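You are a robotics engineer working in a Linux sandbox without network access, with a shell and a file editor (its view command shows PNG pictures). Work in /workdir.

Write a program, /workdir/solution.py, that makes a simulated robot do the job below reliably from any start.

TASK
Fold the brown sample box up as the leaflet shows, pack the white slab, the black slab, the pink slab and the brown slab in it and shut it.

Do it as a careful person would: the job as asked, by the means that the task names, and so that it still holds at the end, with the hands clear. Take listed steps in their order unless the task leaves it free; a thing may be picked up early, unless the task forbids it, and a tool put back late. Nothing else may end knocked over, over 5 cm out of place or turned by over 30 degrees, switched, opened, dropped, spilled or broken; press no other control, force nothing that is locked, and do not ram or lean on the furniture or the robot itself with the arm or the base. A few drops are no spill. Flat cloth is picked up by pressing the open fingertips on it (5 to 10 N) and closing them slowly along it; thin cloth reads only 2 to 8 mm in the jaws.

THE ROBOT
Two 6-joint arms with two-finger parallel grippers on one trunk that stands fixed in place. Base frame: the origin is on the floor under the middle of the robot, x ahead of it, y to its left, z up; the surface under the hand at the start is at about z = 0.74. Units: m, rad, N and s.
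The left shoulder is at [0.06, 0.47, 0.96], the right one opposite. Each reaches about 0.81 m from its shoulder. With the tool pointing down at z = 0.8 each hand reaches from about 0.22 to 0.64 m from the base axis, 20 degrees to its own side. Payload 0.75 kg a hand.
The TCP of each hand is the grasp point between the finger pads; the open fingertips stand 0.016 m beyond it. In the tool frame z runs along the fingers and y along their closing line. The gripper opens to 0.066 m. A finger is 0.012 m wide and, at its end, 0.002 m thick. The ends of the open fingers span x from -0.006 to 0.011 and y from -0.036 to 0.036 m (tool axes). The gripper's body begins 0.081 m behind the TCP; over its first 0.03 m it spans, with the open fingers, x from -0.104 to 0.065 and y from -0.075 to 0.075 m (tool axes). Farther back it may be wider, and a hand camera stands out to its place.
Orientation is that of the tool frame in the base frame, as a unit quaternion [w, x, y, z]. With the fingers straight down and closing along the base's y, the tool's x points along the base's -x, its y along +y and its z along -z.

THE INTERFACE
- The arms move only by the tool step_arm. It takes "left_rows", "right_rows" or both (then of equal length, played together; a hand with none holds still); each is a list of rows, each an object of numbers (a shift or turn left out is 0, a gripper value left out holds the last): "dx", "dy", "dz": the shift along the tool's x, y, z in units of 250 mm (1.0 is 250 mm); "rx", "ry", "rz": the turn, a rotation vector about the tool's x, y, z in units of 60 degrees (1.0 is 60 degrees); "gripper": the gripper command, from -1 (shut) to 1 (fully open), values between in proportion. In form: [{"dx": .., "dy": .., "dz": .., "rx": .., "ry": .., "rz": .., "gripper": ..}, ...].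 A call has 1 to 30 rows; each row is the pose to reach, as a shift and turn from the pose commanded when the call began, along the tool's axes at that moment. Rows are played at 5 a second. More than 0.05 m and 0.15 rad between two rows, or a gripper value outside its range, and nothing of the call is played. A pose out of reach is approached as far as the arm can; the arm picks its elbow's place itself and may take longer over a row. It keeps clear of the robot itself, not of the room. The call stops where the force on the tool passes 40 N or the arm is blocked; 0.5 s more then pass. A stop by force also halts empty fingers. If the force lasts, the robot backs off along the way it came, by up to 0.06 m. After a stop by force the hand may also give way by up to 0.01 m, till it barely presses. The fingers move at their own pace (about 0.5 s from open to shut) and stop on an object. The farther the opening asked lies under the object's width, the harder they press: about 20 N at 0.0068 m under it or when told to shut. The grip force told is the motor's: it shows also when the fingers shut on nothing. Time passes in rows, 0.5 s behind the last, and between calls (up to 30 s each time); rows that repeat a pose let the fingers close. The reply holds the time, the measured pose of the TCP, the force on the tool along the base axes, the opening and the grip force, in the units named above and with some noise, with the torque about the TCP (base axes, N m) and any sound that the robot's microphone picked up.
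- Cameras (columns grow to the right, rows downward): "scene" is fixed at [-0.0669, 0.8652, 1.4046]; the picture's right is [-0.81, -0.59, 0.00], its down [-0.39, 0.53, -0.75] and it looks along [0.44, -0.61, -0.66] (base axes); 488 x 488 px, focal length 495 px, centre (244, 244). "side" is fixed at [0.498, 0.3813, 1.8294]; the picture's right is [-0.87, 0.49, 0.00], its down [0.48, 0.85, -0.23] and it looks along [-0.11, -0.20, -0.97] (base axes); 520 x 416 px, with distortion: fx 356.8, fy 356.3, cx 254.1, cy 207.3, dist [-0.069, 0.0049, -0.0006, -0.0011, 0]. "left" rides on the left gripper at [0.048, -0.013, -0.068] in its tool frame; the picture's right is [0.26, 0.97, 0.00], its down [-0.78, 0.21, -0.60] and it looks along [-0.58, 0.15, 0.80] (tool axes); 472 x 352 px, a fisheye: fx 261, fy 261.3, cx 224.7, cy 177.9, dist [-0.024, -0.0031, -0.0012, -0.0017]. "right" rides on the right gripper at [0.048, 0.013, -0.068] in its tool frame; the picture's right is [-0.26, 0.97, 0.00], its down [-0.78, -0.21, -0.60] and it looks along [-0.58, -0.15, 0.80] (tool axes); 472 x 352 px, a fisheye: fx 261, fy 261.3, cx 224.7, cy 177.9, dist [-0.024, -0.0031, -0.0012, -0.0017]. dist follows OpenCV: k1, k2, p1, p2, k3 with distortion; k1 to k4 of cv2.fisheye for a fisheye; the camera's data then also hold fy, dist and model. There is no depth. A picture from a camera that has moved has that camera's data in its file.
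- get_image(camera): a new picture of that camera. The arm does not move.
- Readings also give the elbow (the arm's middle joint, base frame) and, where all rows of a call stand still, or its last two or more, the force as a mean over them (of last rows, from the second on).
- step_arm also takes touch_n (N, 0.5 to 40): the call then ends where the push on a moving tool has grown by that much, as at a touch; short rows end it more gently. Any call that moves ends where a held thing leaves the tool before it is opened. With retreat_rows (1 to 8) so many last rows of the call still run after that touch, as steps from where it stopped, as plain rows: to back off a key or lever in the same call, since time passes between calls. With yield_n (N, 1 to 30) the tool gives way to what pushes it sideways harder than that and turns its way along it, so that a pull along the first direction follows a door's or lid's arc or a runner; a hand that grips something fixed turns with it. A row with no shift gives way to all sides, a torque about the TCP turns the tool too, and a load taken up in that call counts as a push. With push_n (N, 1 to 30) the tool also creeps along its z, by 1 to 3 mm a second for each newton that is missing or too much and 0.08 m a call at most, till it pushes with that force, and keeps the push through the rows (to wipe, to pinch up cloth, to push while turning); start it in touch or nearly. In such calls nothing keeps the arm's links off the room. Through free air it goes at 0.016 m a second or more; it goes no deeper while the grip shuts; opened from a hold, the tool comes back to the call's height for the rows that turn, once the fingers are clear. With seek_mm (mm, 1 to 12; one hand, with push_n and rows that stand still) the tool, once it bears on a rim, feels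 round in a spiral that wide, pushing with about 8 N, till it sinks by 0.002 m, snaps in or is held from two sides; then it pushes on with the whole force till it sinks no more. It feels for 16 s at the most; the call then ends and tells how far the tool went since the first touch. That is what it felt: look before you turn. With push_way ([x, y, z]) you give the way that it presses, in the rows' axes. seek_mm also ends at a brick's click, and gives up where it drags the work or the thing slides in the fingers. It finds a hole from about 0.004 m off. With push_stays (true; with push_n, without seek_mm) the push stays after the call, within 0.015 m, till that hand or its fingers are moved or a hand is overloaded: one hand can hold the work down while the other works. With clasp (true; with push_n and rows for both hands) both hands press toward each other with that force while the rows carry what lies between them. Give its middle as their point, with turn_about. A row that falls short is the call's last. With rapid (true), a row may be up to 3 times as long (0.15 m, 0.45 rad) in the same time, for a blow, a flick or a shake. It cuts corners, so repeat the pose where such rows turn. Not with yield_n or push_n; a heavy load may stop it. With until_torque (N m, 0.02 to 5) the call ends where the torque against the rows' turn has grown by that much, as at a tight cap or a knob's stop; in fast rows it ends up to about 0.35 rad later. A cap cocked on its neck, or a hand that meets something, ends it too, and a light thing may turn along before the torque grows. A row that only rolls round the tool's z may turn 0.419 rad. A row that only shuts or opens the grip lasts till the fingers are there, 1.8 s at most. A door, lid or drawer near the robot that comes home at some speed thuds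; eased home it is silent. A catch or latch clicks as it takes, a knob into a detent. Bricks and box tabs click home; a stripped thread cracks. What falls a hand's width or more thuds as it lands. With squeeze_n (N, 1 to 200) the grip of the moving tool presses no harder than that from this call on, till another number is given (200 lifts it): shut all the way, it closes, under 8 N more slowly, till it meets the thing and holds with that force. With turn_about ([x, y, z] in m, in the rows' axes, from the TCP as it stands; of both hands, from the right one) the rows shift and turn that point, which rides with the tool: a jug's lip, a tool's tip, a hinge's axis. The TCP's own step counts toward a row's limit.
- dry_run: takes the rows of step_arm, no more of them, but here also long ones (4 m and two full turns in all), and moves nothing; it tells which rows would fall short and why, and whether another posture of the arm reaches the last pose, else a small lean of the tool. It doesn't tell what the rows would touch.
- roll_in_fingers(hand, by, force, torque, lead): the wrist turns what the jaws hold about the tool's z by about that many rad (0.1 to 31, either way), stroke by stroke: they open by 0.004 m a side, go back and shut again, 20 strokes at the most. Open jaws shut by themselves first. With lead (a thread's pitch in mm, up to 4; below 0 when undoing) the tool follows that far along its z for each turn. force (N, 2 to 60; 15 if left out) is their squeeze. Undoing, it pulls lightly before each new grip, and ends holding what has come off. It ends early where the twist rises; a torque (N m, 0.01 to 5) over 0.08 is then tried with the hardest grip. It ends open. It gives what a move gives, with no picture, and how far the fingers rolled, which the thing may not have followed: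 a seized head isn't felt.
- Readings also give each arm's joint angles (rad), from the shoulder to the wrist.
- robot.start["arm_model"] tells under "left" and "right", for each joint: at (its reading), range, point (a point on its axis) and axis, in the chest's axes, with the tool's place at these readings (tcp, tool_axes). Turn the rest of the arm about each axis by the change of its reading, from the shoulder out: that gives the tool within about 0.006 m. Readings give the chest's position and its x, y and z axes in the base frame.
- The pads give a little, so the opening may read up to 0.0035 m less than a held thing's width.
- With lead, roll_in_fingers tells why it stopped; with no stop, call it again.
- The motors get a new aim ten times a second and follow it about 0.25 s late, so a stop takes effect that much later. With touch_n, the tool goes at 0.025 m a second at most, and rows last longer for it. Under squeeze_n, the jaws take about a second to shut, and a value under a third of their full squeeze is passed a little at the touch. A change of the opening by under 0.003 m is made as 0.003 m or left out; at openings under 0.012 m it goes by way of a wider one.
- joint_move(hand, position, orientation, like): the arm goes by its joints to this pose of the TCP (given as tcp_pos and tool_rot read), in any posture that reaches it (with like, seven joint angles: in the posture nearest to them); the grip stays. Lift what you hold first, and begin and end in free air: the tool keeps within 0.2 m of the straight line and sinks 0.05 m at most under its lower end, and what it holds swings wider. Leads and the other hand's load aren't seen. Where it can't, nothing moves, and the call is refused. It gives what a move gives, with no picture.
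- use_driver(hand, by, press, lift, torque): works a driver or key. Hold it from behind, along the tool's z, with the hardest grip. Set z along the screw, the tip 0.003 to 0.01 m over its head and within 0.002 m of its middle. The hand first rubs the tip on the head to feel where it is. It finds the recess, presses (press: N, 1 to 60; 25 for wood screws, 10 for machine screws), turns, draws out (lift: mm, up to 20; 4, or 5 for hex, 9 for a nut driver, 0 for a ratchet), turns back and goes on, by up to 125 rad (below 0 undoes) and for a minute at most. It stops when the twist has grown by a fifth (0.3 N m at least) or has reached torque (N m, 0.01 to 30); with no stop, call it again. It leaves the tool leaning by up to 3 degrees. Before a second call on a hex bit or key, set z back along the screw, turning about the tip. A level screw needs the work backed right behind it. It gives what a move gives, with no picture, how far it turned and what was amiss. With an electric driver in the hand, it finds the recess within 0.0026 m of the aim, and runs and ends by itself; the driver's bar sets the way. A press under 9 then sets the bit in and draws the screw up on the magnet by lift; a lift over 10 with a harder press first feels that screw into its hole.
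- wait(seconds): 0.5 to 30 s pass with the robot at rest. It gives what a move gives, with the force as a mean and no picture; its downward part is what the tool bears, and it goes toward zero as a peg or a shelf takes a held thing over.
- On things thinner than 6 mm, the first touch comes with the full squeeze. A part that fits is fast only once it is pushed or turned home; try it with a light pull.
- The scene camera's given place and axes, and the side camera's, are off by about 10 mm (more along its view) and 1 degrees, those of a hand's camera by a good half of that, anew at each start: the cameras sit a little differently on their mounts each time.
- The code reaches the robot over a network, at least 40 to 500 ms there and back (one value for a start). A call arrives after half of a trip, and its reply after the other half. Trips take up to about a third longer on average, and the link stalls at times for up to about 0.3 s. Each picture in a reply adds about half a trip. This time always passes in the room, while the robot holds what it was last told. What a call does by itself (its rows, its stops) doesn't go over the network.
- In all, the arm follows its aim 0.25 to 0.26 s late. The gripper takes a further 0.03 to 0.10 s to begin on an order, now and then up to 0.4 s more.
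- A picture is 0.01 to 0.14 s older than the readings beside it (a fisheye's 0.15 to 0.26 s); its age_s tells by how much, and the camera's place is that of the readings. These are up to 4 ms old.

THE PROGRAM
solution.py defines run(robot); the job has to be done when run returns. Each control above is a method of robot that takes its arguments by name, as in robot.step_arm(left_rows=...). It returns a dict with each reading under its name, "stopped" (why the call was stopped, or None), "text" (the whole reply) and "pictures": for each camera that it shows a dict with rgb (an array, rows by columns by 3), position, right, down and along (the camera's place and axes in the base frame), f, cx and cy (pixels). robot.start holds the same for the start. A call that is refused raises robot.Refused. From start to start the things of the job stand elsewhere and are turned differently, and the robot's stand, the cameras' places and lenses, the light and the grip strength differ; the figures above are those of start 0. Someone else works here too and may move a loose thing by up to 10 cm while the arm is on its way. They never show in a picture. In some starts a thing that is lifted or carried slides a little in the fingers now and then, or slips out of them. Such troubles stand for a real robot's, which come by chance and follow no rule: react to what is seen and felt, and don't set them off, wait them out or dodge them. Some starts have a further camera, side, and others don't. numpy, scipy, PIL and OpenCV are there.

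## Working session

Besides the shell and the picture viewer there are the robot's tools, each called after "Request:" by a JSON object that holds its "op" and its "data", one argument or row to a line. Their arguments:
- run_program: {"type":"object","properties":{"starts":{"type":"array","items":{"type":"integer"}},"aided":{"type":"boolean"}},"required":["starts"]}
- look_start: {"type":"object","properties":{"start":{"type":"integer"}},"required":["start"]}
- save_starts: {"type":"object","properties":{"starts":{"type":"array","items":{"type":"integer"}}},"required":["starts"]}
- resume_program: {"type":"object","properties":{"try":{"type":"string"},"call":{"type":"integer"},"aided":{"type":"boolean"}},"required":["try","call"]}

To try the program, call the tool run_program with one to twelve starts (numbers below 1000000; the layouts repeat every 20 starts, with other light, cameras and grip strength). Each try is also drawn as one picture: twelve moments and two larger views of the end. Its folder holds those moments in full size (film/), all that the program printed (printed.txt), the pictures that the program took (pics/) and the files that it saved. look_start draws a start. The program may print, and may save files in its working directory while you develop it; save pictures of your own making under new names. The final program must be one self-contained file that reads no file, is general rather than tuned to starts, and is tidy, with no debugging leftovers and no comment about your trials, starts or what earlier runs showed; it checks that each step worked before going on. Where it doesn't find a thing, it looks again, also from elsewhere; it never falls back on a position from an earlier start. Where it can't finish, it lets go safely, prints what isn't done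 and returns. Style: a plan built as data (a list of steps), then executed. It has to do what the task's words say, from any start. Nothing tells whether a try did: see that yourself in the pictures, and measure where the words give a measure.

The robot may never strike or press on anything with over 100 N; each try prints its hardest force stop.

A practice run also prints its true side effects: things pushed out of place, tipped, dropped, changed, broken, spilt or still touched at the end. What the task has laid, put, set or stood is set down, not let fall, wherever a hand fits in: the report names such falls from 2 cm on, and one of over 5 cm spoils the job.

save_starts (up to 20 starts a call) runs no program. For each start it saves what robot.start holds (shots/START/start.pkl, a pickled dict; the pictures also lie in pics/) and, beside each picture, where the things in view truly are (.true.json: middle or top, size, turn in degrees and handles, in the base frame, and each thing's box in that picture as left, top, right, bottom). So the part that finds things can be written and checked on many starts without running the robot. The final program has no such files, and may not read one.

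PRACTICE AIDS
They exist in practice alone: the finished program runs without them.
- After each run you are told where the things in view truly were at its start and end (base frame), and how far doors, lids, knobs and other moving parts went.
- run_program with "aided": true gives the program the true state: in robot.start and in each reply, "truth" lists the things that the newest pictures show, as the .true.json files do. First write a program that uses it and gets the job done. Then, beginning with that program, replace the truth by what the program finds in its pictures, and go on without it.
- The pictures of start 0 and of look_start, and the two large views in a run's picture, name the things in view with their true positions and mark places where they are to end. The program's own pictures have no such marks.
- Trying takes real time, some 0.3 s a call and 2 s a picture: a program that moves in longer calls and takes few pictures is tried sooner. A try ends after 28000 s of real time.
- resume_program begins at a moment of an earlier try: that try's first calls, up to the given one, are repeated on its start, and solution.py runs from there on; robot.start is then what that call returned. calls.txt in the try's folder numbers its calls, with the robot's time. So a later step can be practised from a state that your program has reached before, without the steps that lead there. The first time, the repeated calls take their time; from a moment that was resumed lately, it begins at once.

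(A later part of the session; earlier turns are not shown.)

```bash
cd /workdir/dev; cat kin.py motion.py
```

```text
import math
import re
from collections import namedtuple
from types import SimpleNamespace

import cv2
import numpy as np
from scipy.ndimage import gaussian_filter1d, minimum_filter1d
from scipy.optimize import least_squares
from scipy.spatial.transform import Rotation

SHOULDER = {"left": np.array([0.06, 0.47, 0.96]), "right": np.array([0.06, -0.47, 0.96])}
UPPER, FORE, HAND, CRANK = 0.3059, 0.300, 0.1997, 0.1959
LIMITS = np.array([[-3.05, 3.05], [-1.81, 1.22], [0.04, 3.10], [-3.05, 3.05], [-1.83, 2.19], [-3.05, 3.05]])
EX, EY, EZ = np.eye(3)


def rot(v):
    return Rotation.from_rotvec(v).as_matrix()


def rotvec(R):
    return Rotation.from_matrix(R).as_rotvec()


def Rx(a):
    c, s = math.cos(a), math.sin(a)
    return np.array([[1, 0, 0], [0, c, -s], [0, s, c]])


def Ry(a):
    c, s = math.cos(a), math.sin(a)
    return np.array([[c, 0, s], [0, 1, 0], [-s, 0, c]])


def Rz(a):
    c, s = math.cos(a), math.sin(a)
    return np.array([[c, -s, 0], [s, c, 0], [0, 0, 1]])


def chain(hand, q):
    """TCP place, tool axes, and the joints' points and axes; q: six angles in the arm's own signs."""
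    R1 = Rz(q[0])
    p0 = SHOULDER[hand]
    elbow = p0 + R1 @ Ry(q[1] + CRANK)[:, 2] * UPPER
    R3 = R1 @ Ry(q[1] + q[2])
    wrist = elbow + R3[:, 2] * FORE
    R4 = R3 @ Rz(q[3])
    R6 = R4 @ Ry(q[4]) @ Rz(q[5])
    points = np.array([p0, p0, elbow, wrist, wrist, wrist])
    axes = np.array([EZ, R1[:, 1], R1[:, 1], R3[:, 2], R4[:, 1], R6[:, 2]])
    return wrist + R6[:, 2] * HAND, R6, points, axes


def fk(hand, q):
    return chain(hand, q)[:2]


def jacobian(hand, q):
    p, _, points, axes = chain(hand, q)
    return np.vstack([np.cross(axes, p - points).T, axes.T])


def ik(hand, p, R, near=None):
    """Elbow-up joint angles for a pose, the wrist as near to `near` as can be; None if out of reach."""
    w = p - R[:, 2] * HAND - SHOULDER[hand]
    d = np.linalg.norm(w)
    if d > UPPER + FORE - 0.001:
        return None
    q0 = math.atan2(w[1], w[0])
    lean = math.atan2(math.hypot(w[0], w[1]), w[2])
    q1 = lean - math.acos((UPPER ** 2 + d * d - FORE ** 2) / (2 * UPPER * d)) - CRANK
    q2 = math.pi - math.acos((UPPER ** 2 + FORE ** 2 - d * d) / (2 * UPPER * FORE)) + CRANK
    M = (Rz(q0) @ Ry(q1 + q2)).T @ R
    q4 = math.atan2(math.hypot(M[0, 2], M[1, 2]), M[2, 2])
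    q3, q5 = math.atan2(M[1, 2], M[0, 2]), math.atan2(M[2, 1], -M[2, 0])
    near = np.zeros(6) if near is None else near
    options = []
    for a, b, c in ((q3, q4, q5), (q3 + math.pi, -q4, q5 + math.pi)):
        a, c = (a + math.pi) % (2 * math.pi) - math.pi, (c + math.pi) % (2 * math.pi) - math.pi
        q = np.array([q0, q1, q2, a, b, c])
        if np.all(q >= LIMITS[:, 0]) and np.all(q <= LIMITS[:, 1]):
            options.append(q)
    return min(options, key=lambda q: np.sum((q - near)[3:] ** 2), default=None)


SIGNS = {"left": np.array([-1, 1, 1, -1, 1, -1]), "right": np.array([1, 1, 1, 1, 1, 1])}


def joints_of(reply, hand):
    return np.delete(np.array(reply[hand + "_joint angles"], float), 2) * SIGNS[hand]


def pose_of(reply, hand):
    w, x, y, z = reply[hand + "_tool_rot"]
    return np.array(reply[hand + "_tcp_pos"], float), Rotation.from_quat([x, y, z, w]).as_matrix()


# ---------------------------------------------------------------- moving

TIP, TIP_X, OPEN = 0.016, 0.0027, 0.066
HANDS = ("left", "right")
SAG = np.array([0.0005, -0.019, -0.006, 0.0, 0.0, 0.0])
FRICTION = np.array([0.003, 0.0165, 0.0085, 0.0033, 0.0045, 0.0038])
STIFFNESS = np.array([80.0, 180.0, 330.0, 20.0, 50.0, 20.0])
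ROW_KEYS = ("dx", "dy", "dz", "rx", "ry", "rz")
NONE = np.zeros(3)

Pose = namedtuple("Pose", "p R gap push", defaults=(NONE,))
Row = namedtuple("Row", "q gap push side command")


class Failed(Exception):
    """A step could not be done."""


def unit(v):
    return np.asarray(v, float) / np.linalg.norm(v)


def between(a, b, step, turn):
    """Poses from a to b, without a."""
    w = rotvec(b.R @ a.R.T)
    n = max(1, math.ceil(max(np.linalg.norm(b.p - a.p) / step, np.linalg.norm(w) / turn,
                             np.linalg.norm(b.push - a.push) / 5) - 1e-6))
    return [Pose(a.p + (b.p - a.p) * s, rot(w * s) @ a.R, a.gap + (b.gap - a.gap) * s, a.push + (b.push - a.push) * s)
            for s in np.arange(1, n + 1) / n]


class Arm:
    """One arm's aim, and the command that makes its soft joints come to rest on that aim."""

    def __init__(self, hand, reply, world):
        self.hand, self.world = hand, world
        self.read(reply)
        self.side, self.bias = np.zeros(6), np.zeros(6)
        self.grip, self.fix = self.gap, (np.eye(3), NONE)
        self.resync()

    def read(self, reply):
        self.q = joints_of(reply, self.hand)
        self.gap = reply[self.hand + "_finger_gap"]
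        self.force = np.array(reply[self.hand + "_wrist_force"])

    def resync(self):
        """In free air: takes the command to be the one that explains the readings."""
        self.aim_q, self.push, self.lost = self.q.copy(), NONE, False
        self.command = fk(self.hand, self.q + SAG + FRICTION * self.side + self.bias)

    def pose_at(self, q, gap, push=NONE):
        error = self.world.x[self.hand]
        p, R = fk(self.hand, q + error[:6])
        return Pose(self.fix[0] @ (p + error[6:]) + self.fix[1], self.fix[0] @ R, gap, push)

    @property
    def now(self):
        return self.pose_at(self.q, self.gap)

    @property
    def aim(self):
        return self.pose_at(self.aim_q, self.grip, self.push)

    def solve(self, pose, near):
        error = self.world.x[self.hand]
        q = ik(self.hand, self.fix[0].T @ (pose.p - self.fix[1]) - error[6:], self.fix[0].T @ pose.R, near)
        if q is None:
            raise Failed("the %s hand cannot reach %s" % (self.hand, pose.p.round(3)))
        return q - error[:6]

    def bend(self, pose, q):
        """The joints nearest to the pose with the forearm's roll as it is in q."""
        q, free = q.copy(), [0, 1, 2, 4, 5]
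        for _ in range(8):
            here = self.pose_at(q, pose.gap)
            weight = np.array([100.0] * 3 + [1.0] * 3)
            miss = np.r_[pose.p - here.p, rotvec(pose.R @ here.R.T)] * weight
            q[free] += np.linalg.lstsq(jacobian(self.hand, q)[:, free] * weight[:, None], miss, rcond=None)[0]
        return q

    def follow(self, poses):
        """The joints along the poses; where the wrist comes straight, it passes through instead of whirling."""
        qs = [self.aim_q]
        for pose in poses:
            qs.append(self.solve(pose, qs[-1]))
        bends = np.array([q[4] for q in qs])
        if np.abs(bends).min() > 0.2 and bends[0] * bends[-1] > 0:
            return qs[1:]
        end = self.solve(poses[-1], self.aim_q)
        roll = (end[3] - self.aim_q[3]) * np.clip(abs(end[4]) / 0.1 - 1, 0, 1)
        share = np.cumsum([np.linalg.norm(a[:3] - b[:3]) + 1e-6 for a, b in zip(qs, qs[1:])])
        qs = [self.aim_q]
        for pose, s in zip(poses, share / share[-1]):
            qs.append(self.bend(pose, np.r_[qs[-1][:3], self.aim_q[3] + roll * s, qs[-1][4:]]))
        return qs[1:]

    def plan(self, path, step, turn, by_joints):
        """The rows along the path: straight between its poses, or straight in the joints."""
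        rows = [Row(self.aim_q, self.grip, self.push, self.side, self.command)]
        if not by_joints:
            path = [pose for a, b in zip([self.aim] + path, path) for pose in between(a, b, step, turn)]
        for pose, q in zip(path, [self.solve(pose, np.zeros(6)) for pose in path] if by_joints else self.follow(path)):
            old = rows[-1]
            count = math.ceil(max(np.abs(q - old.q).max() / (0.1 if by_joints else 0.2), 0.5))
            while True:
                new = [old]
                for s in np.arange(1, count + 1) / count:
                    new.append(self.row(new[-1], *(a + (b - a) * s for a, b in zip(old, (q, pose.gap, pose.push)))))
                if all(np.linalg.norm(a.command[0] - b.command[0]) < 0.047
                       and np.linalg.norm(rotvec(a.command[1] @ b.command[1].T)) < 0.14
                       for a, b in zip(new, new[1:])) or count > 200:
                    break
                count += 1
            rows += new[1:]
        return rows[1:]

    def row(self, last, q, gap, push):
        side = np.clip(last.side + (q - last.q) / 0.002, -1, 1)
        load = jacobian(self.hand, q).T @ np.r_[push, np.cross(fk(self.hand, q)[1][:, 2] * TIP, push)]
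        return Row(q, gap, push, side, fk(self.hand, q + SAG + FRICTION * side + self.bias + load / STIFFNESS))


class Body:
    """Moves both arms along paths of poses."""

    def __init__(self, robot, world):
        self.robot, self.reply = robot, robot.start
        self.arms = {hand: Arm(hand, robot.start, world) for hand in HANDS}

    def take(self, reply):
        self.reply = reply
        for arm in self.arms.values():
            arm.read(reply)

    def play(self, hand, path, step=0.025, turn=0.11, by_joints=False, in_step=False, **options):
        """Follows the path; returns why the robot stopped or fell short, or None."""
        arm = self.arms[hand]
        plan = arm.plan(path, step, turn, by_joints)
        if in_step:
            plan = [row._replace(gap=gap) for row, gap in zip(plan + plan[-1:], [arm.grip] + [r.gap for r in plan])]
        for first in range(0, len(plan), 30):
            part, (p0, R0) = plan[first:first + 30], arm.command
            rows = [dict(zip(ROW_KEYS, np.r_[R0.T @ (p - p0) / 0.25, rotvec(R0.T @ R) / math.radians(60)].tolist()),
                         gripper=float(np.clip(2 * gap / OPEN - 1, -1, 1))) for _, gap, _, _, (p, R) in part]
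            self.take(self.robot.step_arm(**{hand + "_rows": rows}, **options))
            short = re.search(r"out of reach.*", self.reply["text"])
            stopped = self.reply["stopped"] or (short and short.group(0))
            found = re.search(r"row (\d+)", self.reply["stopped"] or "")
            arm.aim_q, arm.grip, arm.push, arm.side, arm.command = part[
                min(int(found.group(1)), len(part)) - 1 if found else -1]
            if stopped:
                arm.resync()
                arm.lost = True
                return stopped
        return None

    def trim(self, hand, gain=0.8):
        """In free air: learns what is left between aim and reading."""
        arm = self.arms[hand]
        if arm.lost:
            arm.resync()
        arm.bias = arm.bias + gain * np.clip(arm.aim_q - arm.q, -0.04, 0.04) * (np.abs(arm.side) > 0.9)
```

```bash
cd /workdir/dev; cat vision.py
```

```text
# ---------------------------------------------------------------- the blank

TABLE, CARD = 0.740, 0.003


def both(half):
    return half + [(-x, y) for x, y in half[::-1]]


def build_panels():
    """name: (parent, a point of its crease, the way out from the crease, outline), all in the flat blank."""
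    panels = {
        "base": (None, (0, 0), (0, 1), both([(.0915, -.0965), (.0915, .0965)])),
        "front": ("base", (0, -.0965), (0, -1), both([(.0915, -.148), (.0915, -.0965)])),
        "rim": ("front", (0, -.148), (0, -1), both([(.088, -.155), (.088, -.148)])),
        "inner": ("rim", (0, -.155), (0, -1), both([(.085, -.2035), (.0865, -.155)])),
        "back": ("base", (0, .0965), (0, 1), both([(.088, .0965), (.088, .147)])),
        "lid": ("back", (0, .147), (0, 1), both([(.0868, .147), (.0868, .3295)])),
        "flap": ("lid", (0, .3295), (0, 1), both([(.082, .3295), (.070, .373)])),
    }
    for mark, s in (("+", 1), ("-", -1)):
        def mine(outline, t=1):
            return [(s * x, t * y) for x, y in outline][::s * t]
        panels["side" + mark] = ("base", (s * .0915, 0), (s, 0),
                                 mine([(.0915, -.0933), (.1418, -.0933), (.1418, .0933), (.0915, .0933)]))
        for name, t in (("front ear", -1), ("back ear", 1)):
            panels[name + mark] = ("side" + mark, (s * .117, t * .0933), (0, t),
                                   mine([(.095, .0933), (.140, .0933), (.140, .135), (.130, .152), (.095, .152)], t))
        panels["wing" + mark] = ("lid", (s * .0868, .24), (s, 0),
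                                 mine([(.0868, .153), (.106, .162), (.120, .178), (.130, .200), (.130, .3075),
                                       (.0868, .3245)]))
    return panels


PANELS = build_panels()
NAMES = list(PANELS)
CREASES = NAMES[1:]


def flat(xy):
    return np.array([xy[0], xy[1], 0.0])


def fold(place, angles):
    """For each panel (R, t) that takes a point of the flat blank's middle plane to where it is now."""
    frames = {"base": (Rz(place[2]), np.array([place[0], place[1], TABLE + CARD / 2]))}
    for name in CREASES:
        parent, point, out, _ = PANELS[name]
        turn = Rx(angles[name] * out[1]) if out[1] else Ry(-angles[name] * out[0])
        R, t = frames[parent]
        frames[name] = (R @ turn, t + R @ (flat(point) - turn @ flat(point)))
    return frames


def edge_marks(spacing=0.007):
    """Points along all cuts and creases: place, direction, panel, and whether it is on a crease."""
    def on_crease(name, a, b):
        _, point, out, _ = PANELS[name]
        return all(abs(np.dot(np.subtract(c, point), out)) < 1e-4 for c in (a, b))

    marks = []
    for index, (name, (parent, _, _, outline)) in enumerate(PANELS.items()):
        for a, b in zip(outline, outline[1:] + outline[:1]):
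            if any(PANELS[child][0] == name and on_crease(child, a, b) for child in CREASES):
                continue
            count = int(math.dist(a, b) / spacing)
            for i in range(count):
                marks.append((flat(a) + (flat(b) - flat(a)) * (i + 0.5) / count, unit(flat(b) - flat(a)), index,
                              parent is not None and on_crease(name, a, b)))
    return [np.array(column) for column in zip(*marks)]


MARK, MARK_ALONG, MARK_PANEL, MARK_CREASE = edge_marks()


def carry(frames, points, directions=False):
    R, t = (np.array(part)[MARK_PANEL] for part in zip(*(frames[name] for name in NAMES)))
    return np.einsum("nij,nj->ni", R, points) + (0 if directions else t)


def first_hit(frames, eye, points):
    """How far along the way from the eye to each point (1 at the point) a panel comes first."""
    nearest = np.full(len(points), np.inf)
    for name, (R, t) in frames.items():
        start, way = (eye - t) @ R, (points - eye) @ R
        share = -start[2] / np.where(np.abs(way[:, 2]) < 1e-9, 1e-9, way[:, 2])
        spot = start[:2] + way[:, :2] * share[:, None]
        corners = np.array(PANELS[name][3])
        side, off = np.roll(corners, -1, 0) - corners, spot[:, None] - corners
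        inside = np.all(side[:, 0] * off[..., 1] - side[:, 1] * off[..., 0] >= 0, axis=1) & (share > 0)
        nearest = np.where(inside, np.minimum(nearest, share), nearest)
    return nearest


# ---------------------------------------------------------------- pictures

def sample(image, uv):
    flat_uv = uv.reshape(len(uv), -1, 2).astype(np.float32)
    return cv2.remap(image, flat_uv[..., 0], flat_uv[..., 1], cv2.INTER_LINEAR).reshape(uv.shape[:-1])


def normals(along, outward):
    n = np.stack([along[:, 1], -along[:, 0]], 1) / (np.linalg.norm(along, axis=1)[:, None] + 1e-9)
    return n * np.where(np.sum(n * outward, 1) < 0, -1, 1)[:, None]


class View:
    """A picture with its lens, the joint readings of its arm, and the features that tell card from wood."""

    def __init__(self, name, picture, joints=None):
        self.name, self.lens, self.joints = name, picture, joints
        u, _, vt = np.linalg.svd(np.array([picture["right"], picture["down"], picture["along"]], float).T)
        self.told = (np.array(picture["position"], float), u @ vt)
        self.wobble = np.zeros(6)
        self.rgb = cv2.GaussianBlur(picture["rgb"].astype(np.float32), (0, 0), 0.7)
        self.log = np.log(self.rgb + 4)
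        self.red = self.log @ np.float32([1, -1.3, 0.3])
        self.light = self.log.mean(2)
        warmth = cv2.GaussianBlur(self.log[..., 0] - self.log[..., 2], (0, 0), 1)
        self.warm = (warmth > 0.45 * np.percentile(warmth, 75)).astype(np.float32)

    def pixels(self, q):
        """Where points given in the camera's own axes show."""
        lens, (x, y, z) = self.lens, np.moveaxis(q, -1, 0)
        if lens.get("model") == "fisheye":
            r = np.hypot(x, y) + 1e-12
            angle = np.arctan2(r, z)
            gain = angle * np.polyval(np.r_[1, lens["dist"][:4]][::-1], np.minimum(angle, 1.3) ** 2) / r
            u, v = x * gain, y * gain
        else:
            u, v = x / np.maximum(z, 0.01), y / np.maximum(z, 0.01)
            if lens.get("dist") is not None:
                k1, k2, p1, p2, k3 = lens["dist"]
                r2 = np.minimum(u * u + v * v, 2)
                gain = 1 + r2 * (k1 + r2 * (k2 + r2 * k3))
                u, v = (u * gain + 2 * p1 * u * v + p2 * (r2 + 2 * u * u),
                        v * gain + p1 * (r2 + 2 * v * v) + 2 * p2 * u * v)
        return np.stack([lens["f"] * u + lens["cx"], lens.get("fy", lens["f"]) * v + lens["cy"]], -1)

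    def project(self, camera, points):
        return self.pixels((points - camera[0]) @ camera[1])


def finger_outline():
    """Points, directions and outward ways of the open fingers' outline, in the tool's axes."""
    rows = []
    for s in (-1, 1):
        rows += [([x, s * .033, TIP], [1, 0, 0], [0, -s, 0]) for x in (.0003, .0027, .0052)]
        for d in np.arange(.003, .036, .003):
            rows.append(([-.0021 - .31 * d, s * (.033 + .07 * d), TIP - d], [-.31, s * .07, -1], [-1, -s, 0]))
            rows.append(([.0076 + .235 * d, s * (.0356 + .325 * d), TIP - d], [.235, s * .325, -1], [1, 0, 0]))
    return [np.array(column, float) for column in zip(*rows)]


def find_mount(view, told):
    """The hand camera's place in the tool's axes, from the open fingers in its picture, and how well it fits."""
    points, along, outward = finger_outline()
    image, (place, axes) = view.rgb[..., 0].copy(), told
    uv = view.project(told, points)
    n = normals(view.project(told, points + along * .001) - uv, view.project(told, points + outward * .001) - uv)
    steps = np.arange(-.0165, .0166, .0015)
    shifts = np.array(np.meshgrid(steps, steps, steps * 1.3)).reshape(3, -1).T
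    uv = view.project(told, points[None] - shifts[:, None])
    place = place + shifts[np.clip(sample(image, uv + 3 * n) - sample(image, uv - 3 * n), -20, 40).sum(1).argmax()]
    for reach in (5, 3, 2):
        uv, d = view.project((place, axes), points), np.arange(-reach - 4, reach + 4.1, .25)
        rise = gaussian_filter1d(sample(image, uv[:, None] + d[:, None] * n[:, None]), 3, axis=1, order=1)[:, 16:-16]
        found, weight = uv + d[16:-16][rise.argmax(1)][:, None] * n, np.clip(rise.max(1) / 2 - .3, 0, 1)
        fit = least_squares(lambda t: np.sum((view.project((t, axes), points) - found) * n, 1) * weight, place,
                            loss="soft_l1", f_scale=0.5, x_scale=0.01)
        place = fit.x
    return place, float(np.mean(weight * (np.abs(fit.fun) < 1)))


ARM_SPREAD = np.array([.035, .015, .015, .045, .035, .04, .008, .008, .005])
LENS_SPREAD = np.array([.015] * 3 + [.015] * 3)
WOBBLE = {True: np.array([.0012] * 3 + [.006] * 3), False: np.array([.0005] * 3 + [.0005] * 3)}


class World:
    """What is known: the errors of arms and fixed cameras, the box's place, and the angle of each crease."""

    def __init__(self):
        self.x = {"box": np.zeros(3), "left": np.zeros(9), "right": np.zeros(9), "scene": np.zeros(6),
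                  "side": np.zeros(6), **{name: np.zeros(1) for name in CREASES}}
        self.mount = {}

    def frames(self, x=None):
        x = x or self.x
        return fold(x["box"], {name: float(x[name][0]) for name in CREASES})

    def camera(self, view, x=None, wobble=None):
        error = (x or self.x)[view.name]
        if view.name in HANDS:
            p, R = fk(view.name, view.joints + error[:6])
            t, R = p + error[6:] + R @ self.mount[view.name][0], R @ self.mount[view.name][1]
        else:
            t, R = view.told[0] + error[:3], rot(error[3:]) @ view.told[1]
        wobble = view.wobble if wobble is None else wobble
        return t + wobble[:3], rot(wobble[3:]) @ R

    def edges(self, view, x=None):
        """The model's edges as the view should show them: points in the blank, pixels, and their kind."""
        frames, camera = self.frames(x), self.camera(view, x)
        middle, along = carry(frames, MARK), carry(frames, MARK_ALONG, True)
        face = carry(frames, np.tile(EZ, (len(MARK), 1)), True)
        out, sight = np.cross(along, face), middle - camera[0]
        far = np.linalg.norm(sight, axis=1)
        across = np.cross(along, sight)
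        across *= (np.sign(np.sum(across * out, 1)) / np.linalg.norm(across, axis=1))[:, None]
        lift = np.where(MARK_CREASE, -np.sign(np.sum(face * sight, 1)), np.sign(np.sum(face * across, 1)))
        points = middle + face * (lift * CARD / 2)[:, None]
        seen = first_hit(frames, camera[0], middle) * far > far - 0.005
        beyond, before = (first_hit(frames, camera[0], points + s * across * 0.005) for s in (1, -1))
        free = np.isinf(beyond) != np.isinf(before)
        across = np.where((free & np.isinf(before))[:, None], -across, across)
        bent = np.array([0] + [abs((x or self.x)[name][0]) for name in CREASES])[MARK_PANEL] > 0.35
        kind = np.where(free, OUTLINE, np.where(MARK_CREASE & ~bent, CREASE, STEP))
        slit = ~free & ~MARK_CREASE & (np.abs(np.minimum(beyond, 9) - np.minimum(before, 8)) * far < 0.012)
        uv = view.project(camera, points)
        run = view.project(camera, points + along * .003) - view.project(camera, points - along * .003)
        n = normals(run, view.project(camera, points + across * .002) - uv)
        inside = np.all((uv > 3) & (uv < np.array(view.red.shape[::-1]) - 4), axis=1)
        return SimpleNamespace(use=seen & ~slit & inside, local=MARK + EZ * (lift * CARD / 2)[:, None], points=points,
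                               across=across, uv=uv, run=run, n=n, kind=kind)

    @staticmethod
    def responses(view, edges, reach):
        """How much each place across each edge looks like that edge."""
        d = np.arange(-reach - 4, reach + 4.1, 0.5)
        line = edges.uv[:, None] + d[:, None] * edges.n[:, None]
        run = edges.run * np.maximum(1, 4 / (np.linalg.norm(edges.run, axis=1) + 1e-6))[:, None]

        def profile(image):
            return sum(sample(image, line + a * run[:, None]) for a in (-.6, -.3, 0, .3, .6)) / 5

        light, kind = profile(view.light), edges.kind[:, None]
        outline = -gaussian_filter1d(profile(view.red), 3, axis=1, order=1) / 0.0035
        crease = gaussian_filter1d(light, 3, axis=1, order=2) / 0.003
        step = np.abs(gaussian_filter1d(light, 2.5, axis=1, order=1)) / 0.015
        answer = np.where(kind == OUTLINE, outline, np.where(kind == CREASE, crease, step))
        clear = minimum_filter1d(profile(view.warm), 15, axis=1) > 0.95
        return d[8:-8], (answer * clear * edges.use[:, None])[:, 8:-8], clear[:, 8:-8]

    def match(self, view, reach):
        edges = self.edges(view)
        d, answer, clear = self.responses(view, edges, reach)
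        best = np.argmax(np.minimum(answer, 1.5 + 0.1 * answer) * np.exp(-0.5 * (d / reach) ** 2), 1)
        edges.weight = np.clip(answer[np.arange(len(best)), best] - 0.3, 0, 1) * (
            (edges.kind == OUTLINE) | (reach <= 6))
        edges.found, edges.clear = edges.uv + d[best][:, None] * edges.n, clear[:, len(d) // 2] & edges.use
        return edges

    def misses(self, view, edges, x=None, wobble=None):
        uv = view.project(self.camera(view, x, wobble), carry(self.frames(x), edges.local))
        return np.sum((uv - edges.found) * edges.n, 1)

    def fit(self, views, priors, reaches=(12, 8, 5, 3, 2)):
        """Fits the named unknowns (name: (mean, spread)) to the edges; returns the share of edges that agree."""
        slots = [(name, i) for name in priors for i in range(len(self.x[name]))]
        mean = np.concatenate([np.broadcast_to(m, len(self.x[name])) for name, (m, _) in priors.items()])
        firm = np.concatenate([np.broadcast_to(s, len(self.x[name])) for name, (_, s) in priors.items()]) ** -2.0
        for reach in reaches:
            matches = [self.match(view, reach) for view in views]
            for _ in range(2):
                size = len(slots) + 6 * len(views)
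                H, g = np.zeros((size, size)), np.zeros(size)
                for k, (view, edges) in enumerate(zip(views, matches)):
                    miss = self.misses(view, edges)
                    J = np.zeros((len(miss), size))
                    for j, (name, i) in enumerate(slots):
                        if name == view.name or name == "box" or name in CREASES:
                            x = dict(self.x, **{name: self.x[name] + 1e-5 * np.eye(len(self.x[name]))[i]})
                            J[:, j] = (self.misses(view, edges, x) - miss) / 1e-5
                    for i in range(6):
                        J[:, len(slots) + 6 * k + i] = (self.misses(
                            view, edges, wobble=view.wobble + 1e-5 * np.eye(6)[i]) - miss) / 1e-5
                    weight = edges.weight / (1 + (miss / max(1, reach / 3)) ** 2) / max(1, reach / 4)
                    H += J.T @ (J * weight[:, None])
                    g += J.T @ (weight * miss)
                hold = np.concatenate([firm] + [WOBBLE[view.name in HANDS] ** -2.0 for view in views])
                off = np.concatenate([np.concatenate([self.x[name] for name in priors]) - mean]
                                     + [view.wobble for view in views])
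                move = -np.linalg.solve(H + np.diag(hold), g + hold * off)
                for j, (name, i) in enumerate(slots):
                    self.x[name] = self.x[name] + move[j] * np.eye(len(self.x[name]))[i]
                for k, view in enumerate(views):
                    view.wobble = view.wobble + move[len(slots) + 6 * k:][:6]
        good = sum(np.sum((e.weight > 0.2) & (np.abs(self.misses(v, e)) < 1.5)) for v, e in zip(views, matches))
        return good / max(30, sum(np.sum(e.clear) for e in matches))

    def sweep(self, views, places, width=0.008):
        """How well the box's outline, as it is folded now, fits each of the places (x, y, turn)."""
        total, here = np.zeros(len(places)), self.x["box"]
        for view in views:
            edges, camera = self.edges(view), self.camera(view)
            pick = np.flatnonzero((edges.kind == OUTLINE) & (edges.use | (view.name not in HANDS)))[::2]
            if not len(pick):
                continue
            blur = width * view.lens["f"] / np.linalg.norm(camera[0] - [here[0], here[1], TABLE]) / 2
            warm = cv2.GaussianBlur(view.warm, (0, 0), blur)
            red = cv2.GaussianBlur(view.red * view.warm, (0, 0), blur) / (warm + 1e-3)
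            pairs = np.concatenate([edges.points[pick] + s * width * edges.across[pick] for s in (-1, 1)])
            pairs = pairs - flat(here)
            for turn in np.unique(places[:, 2]):
                rows = np.flatnonzero(places[:, 2] == turn)
                uv = view.project(camera, (pairs @ Rz(turn - here[2]).T)[None] + (places[rows] * [1, 1, 0])[:, None])
                (a, b), (wa, wb) = np.split(sample(red, uv), 2, 1), np.split(sample(warm, uv) > 0.7, 2, 1)
                total[rows] += np.sum(np.clip((a - b) / 0.03, -1, 1) * wa * wb - 0.1 * ~wa, 1)
        return total

    def search(self, views, middle, span, turn_span, step=0.008, turn_step=0.05):
        shifts = np.arange(-span, span + 1e-6, step)
        places = middle + np.array(np.meshgrid(shifts, shifts, np.arange(-turn_span, turn_span + 1e-6, turn_step))
                                   ).reshape(3, -1).T
        self.x["box"] = np.array(middle, float)
        scores = self.sweep(views, places, step)
        self.x["box"] = places[scores.argmax()]
        return scores.max()


OUTLINE, CREASE, STEP = range(3)
```

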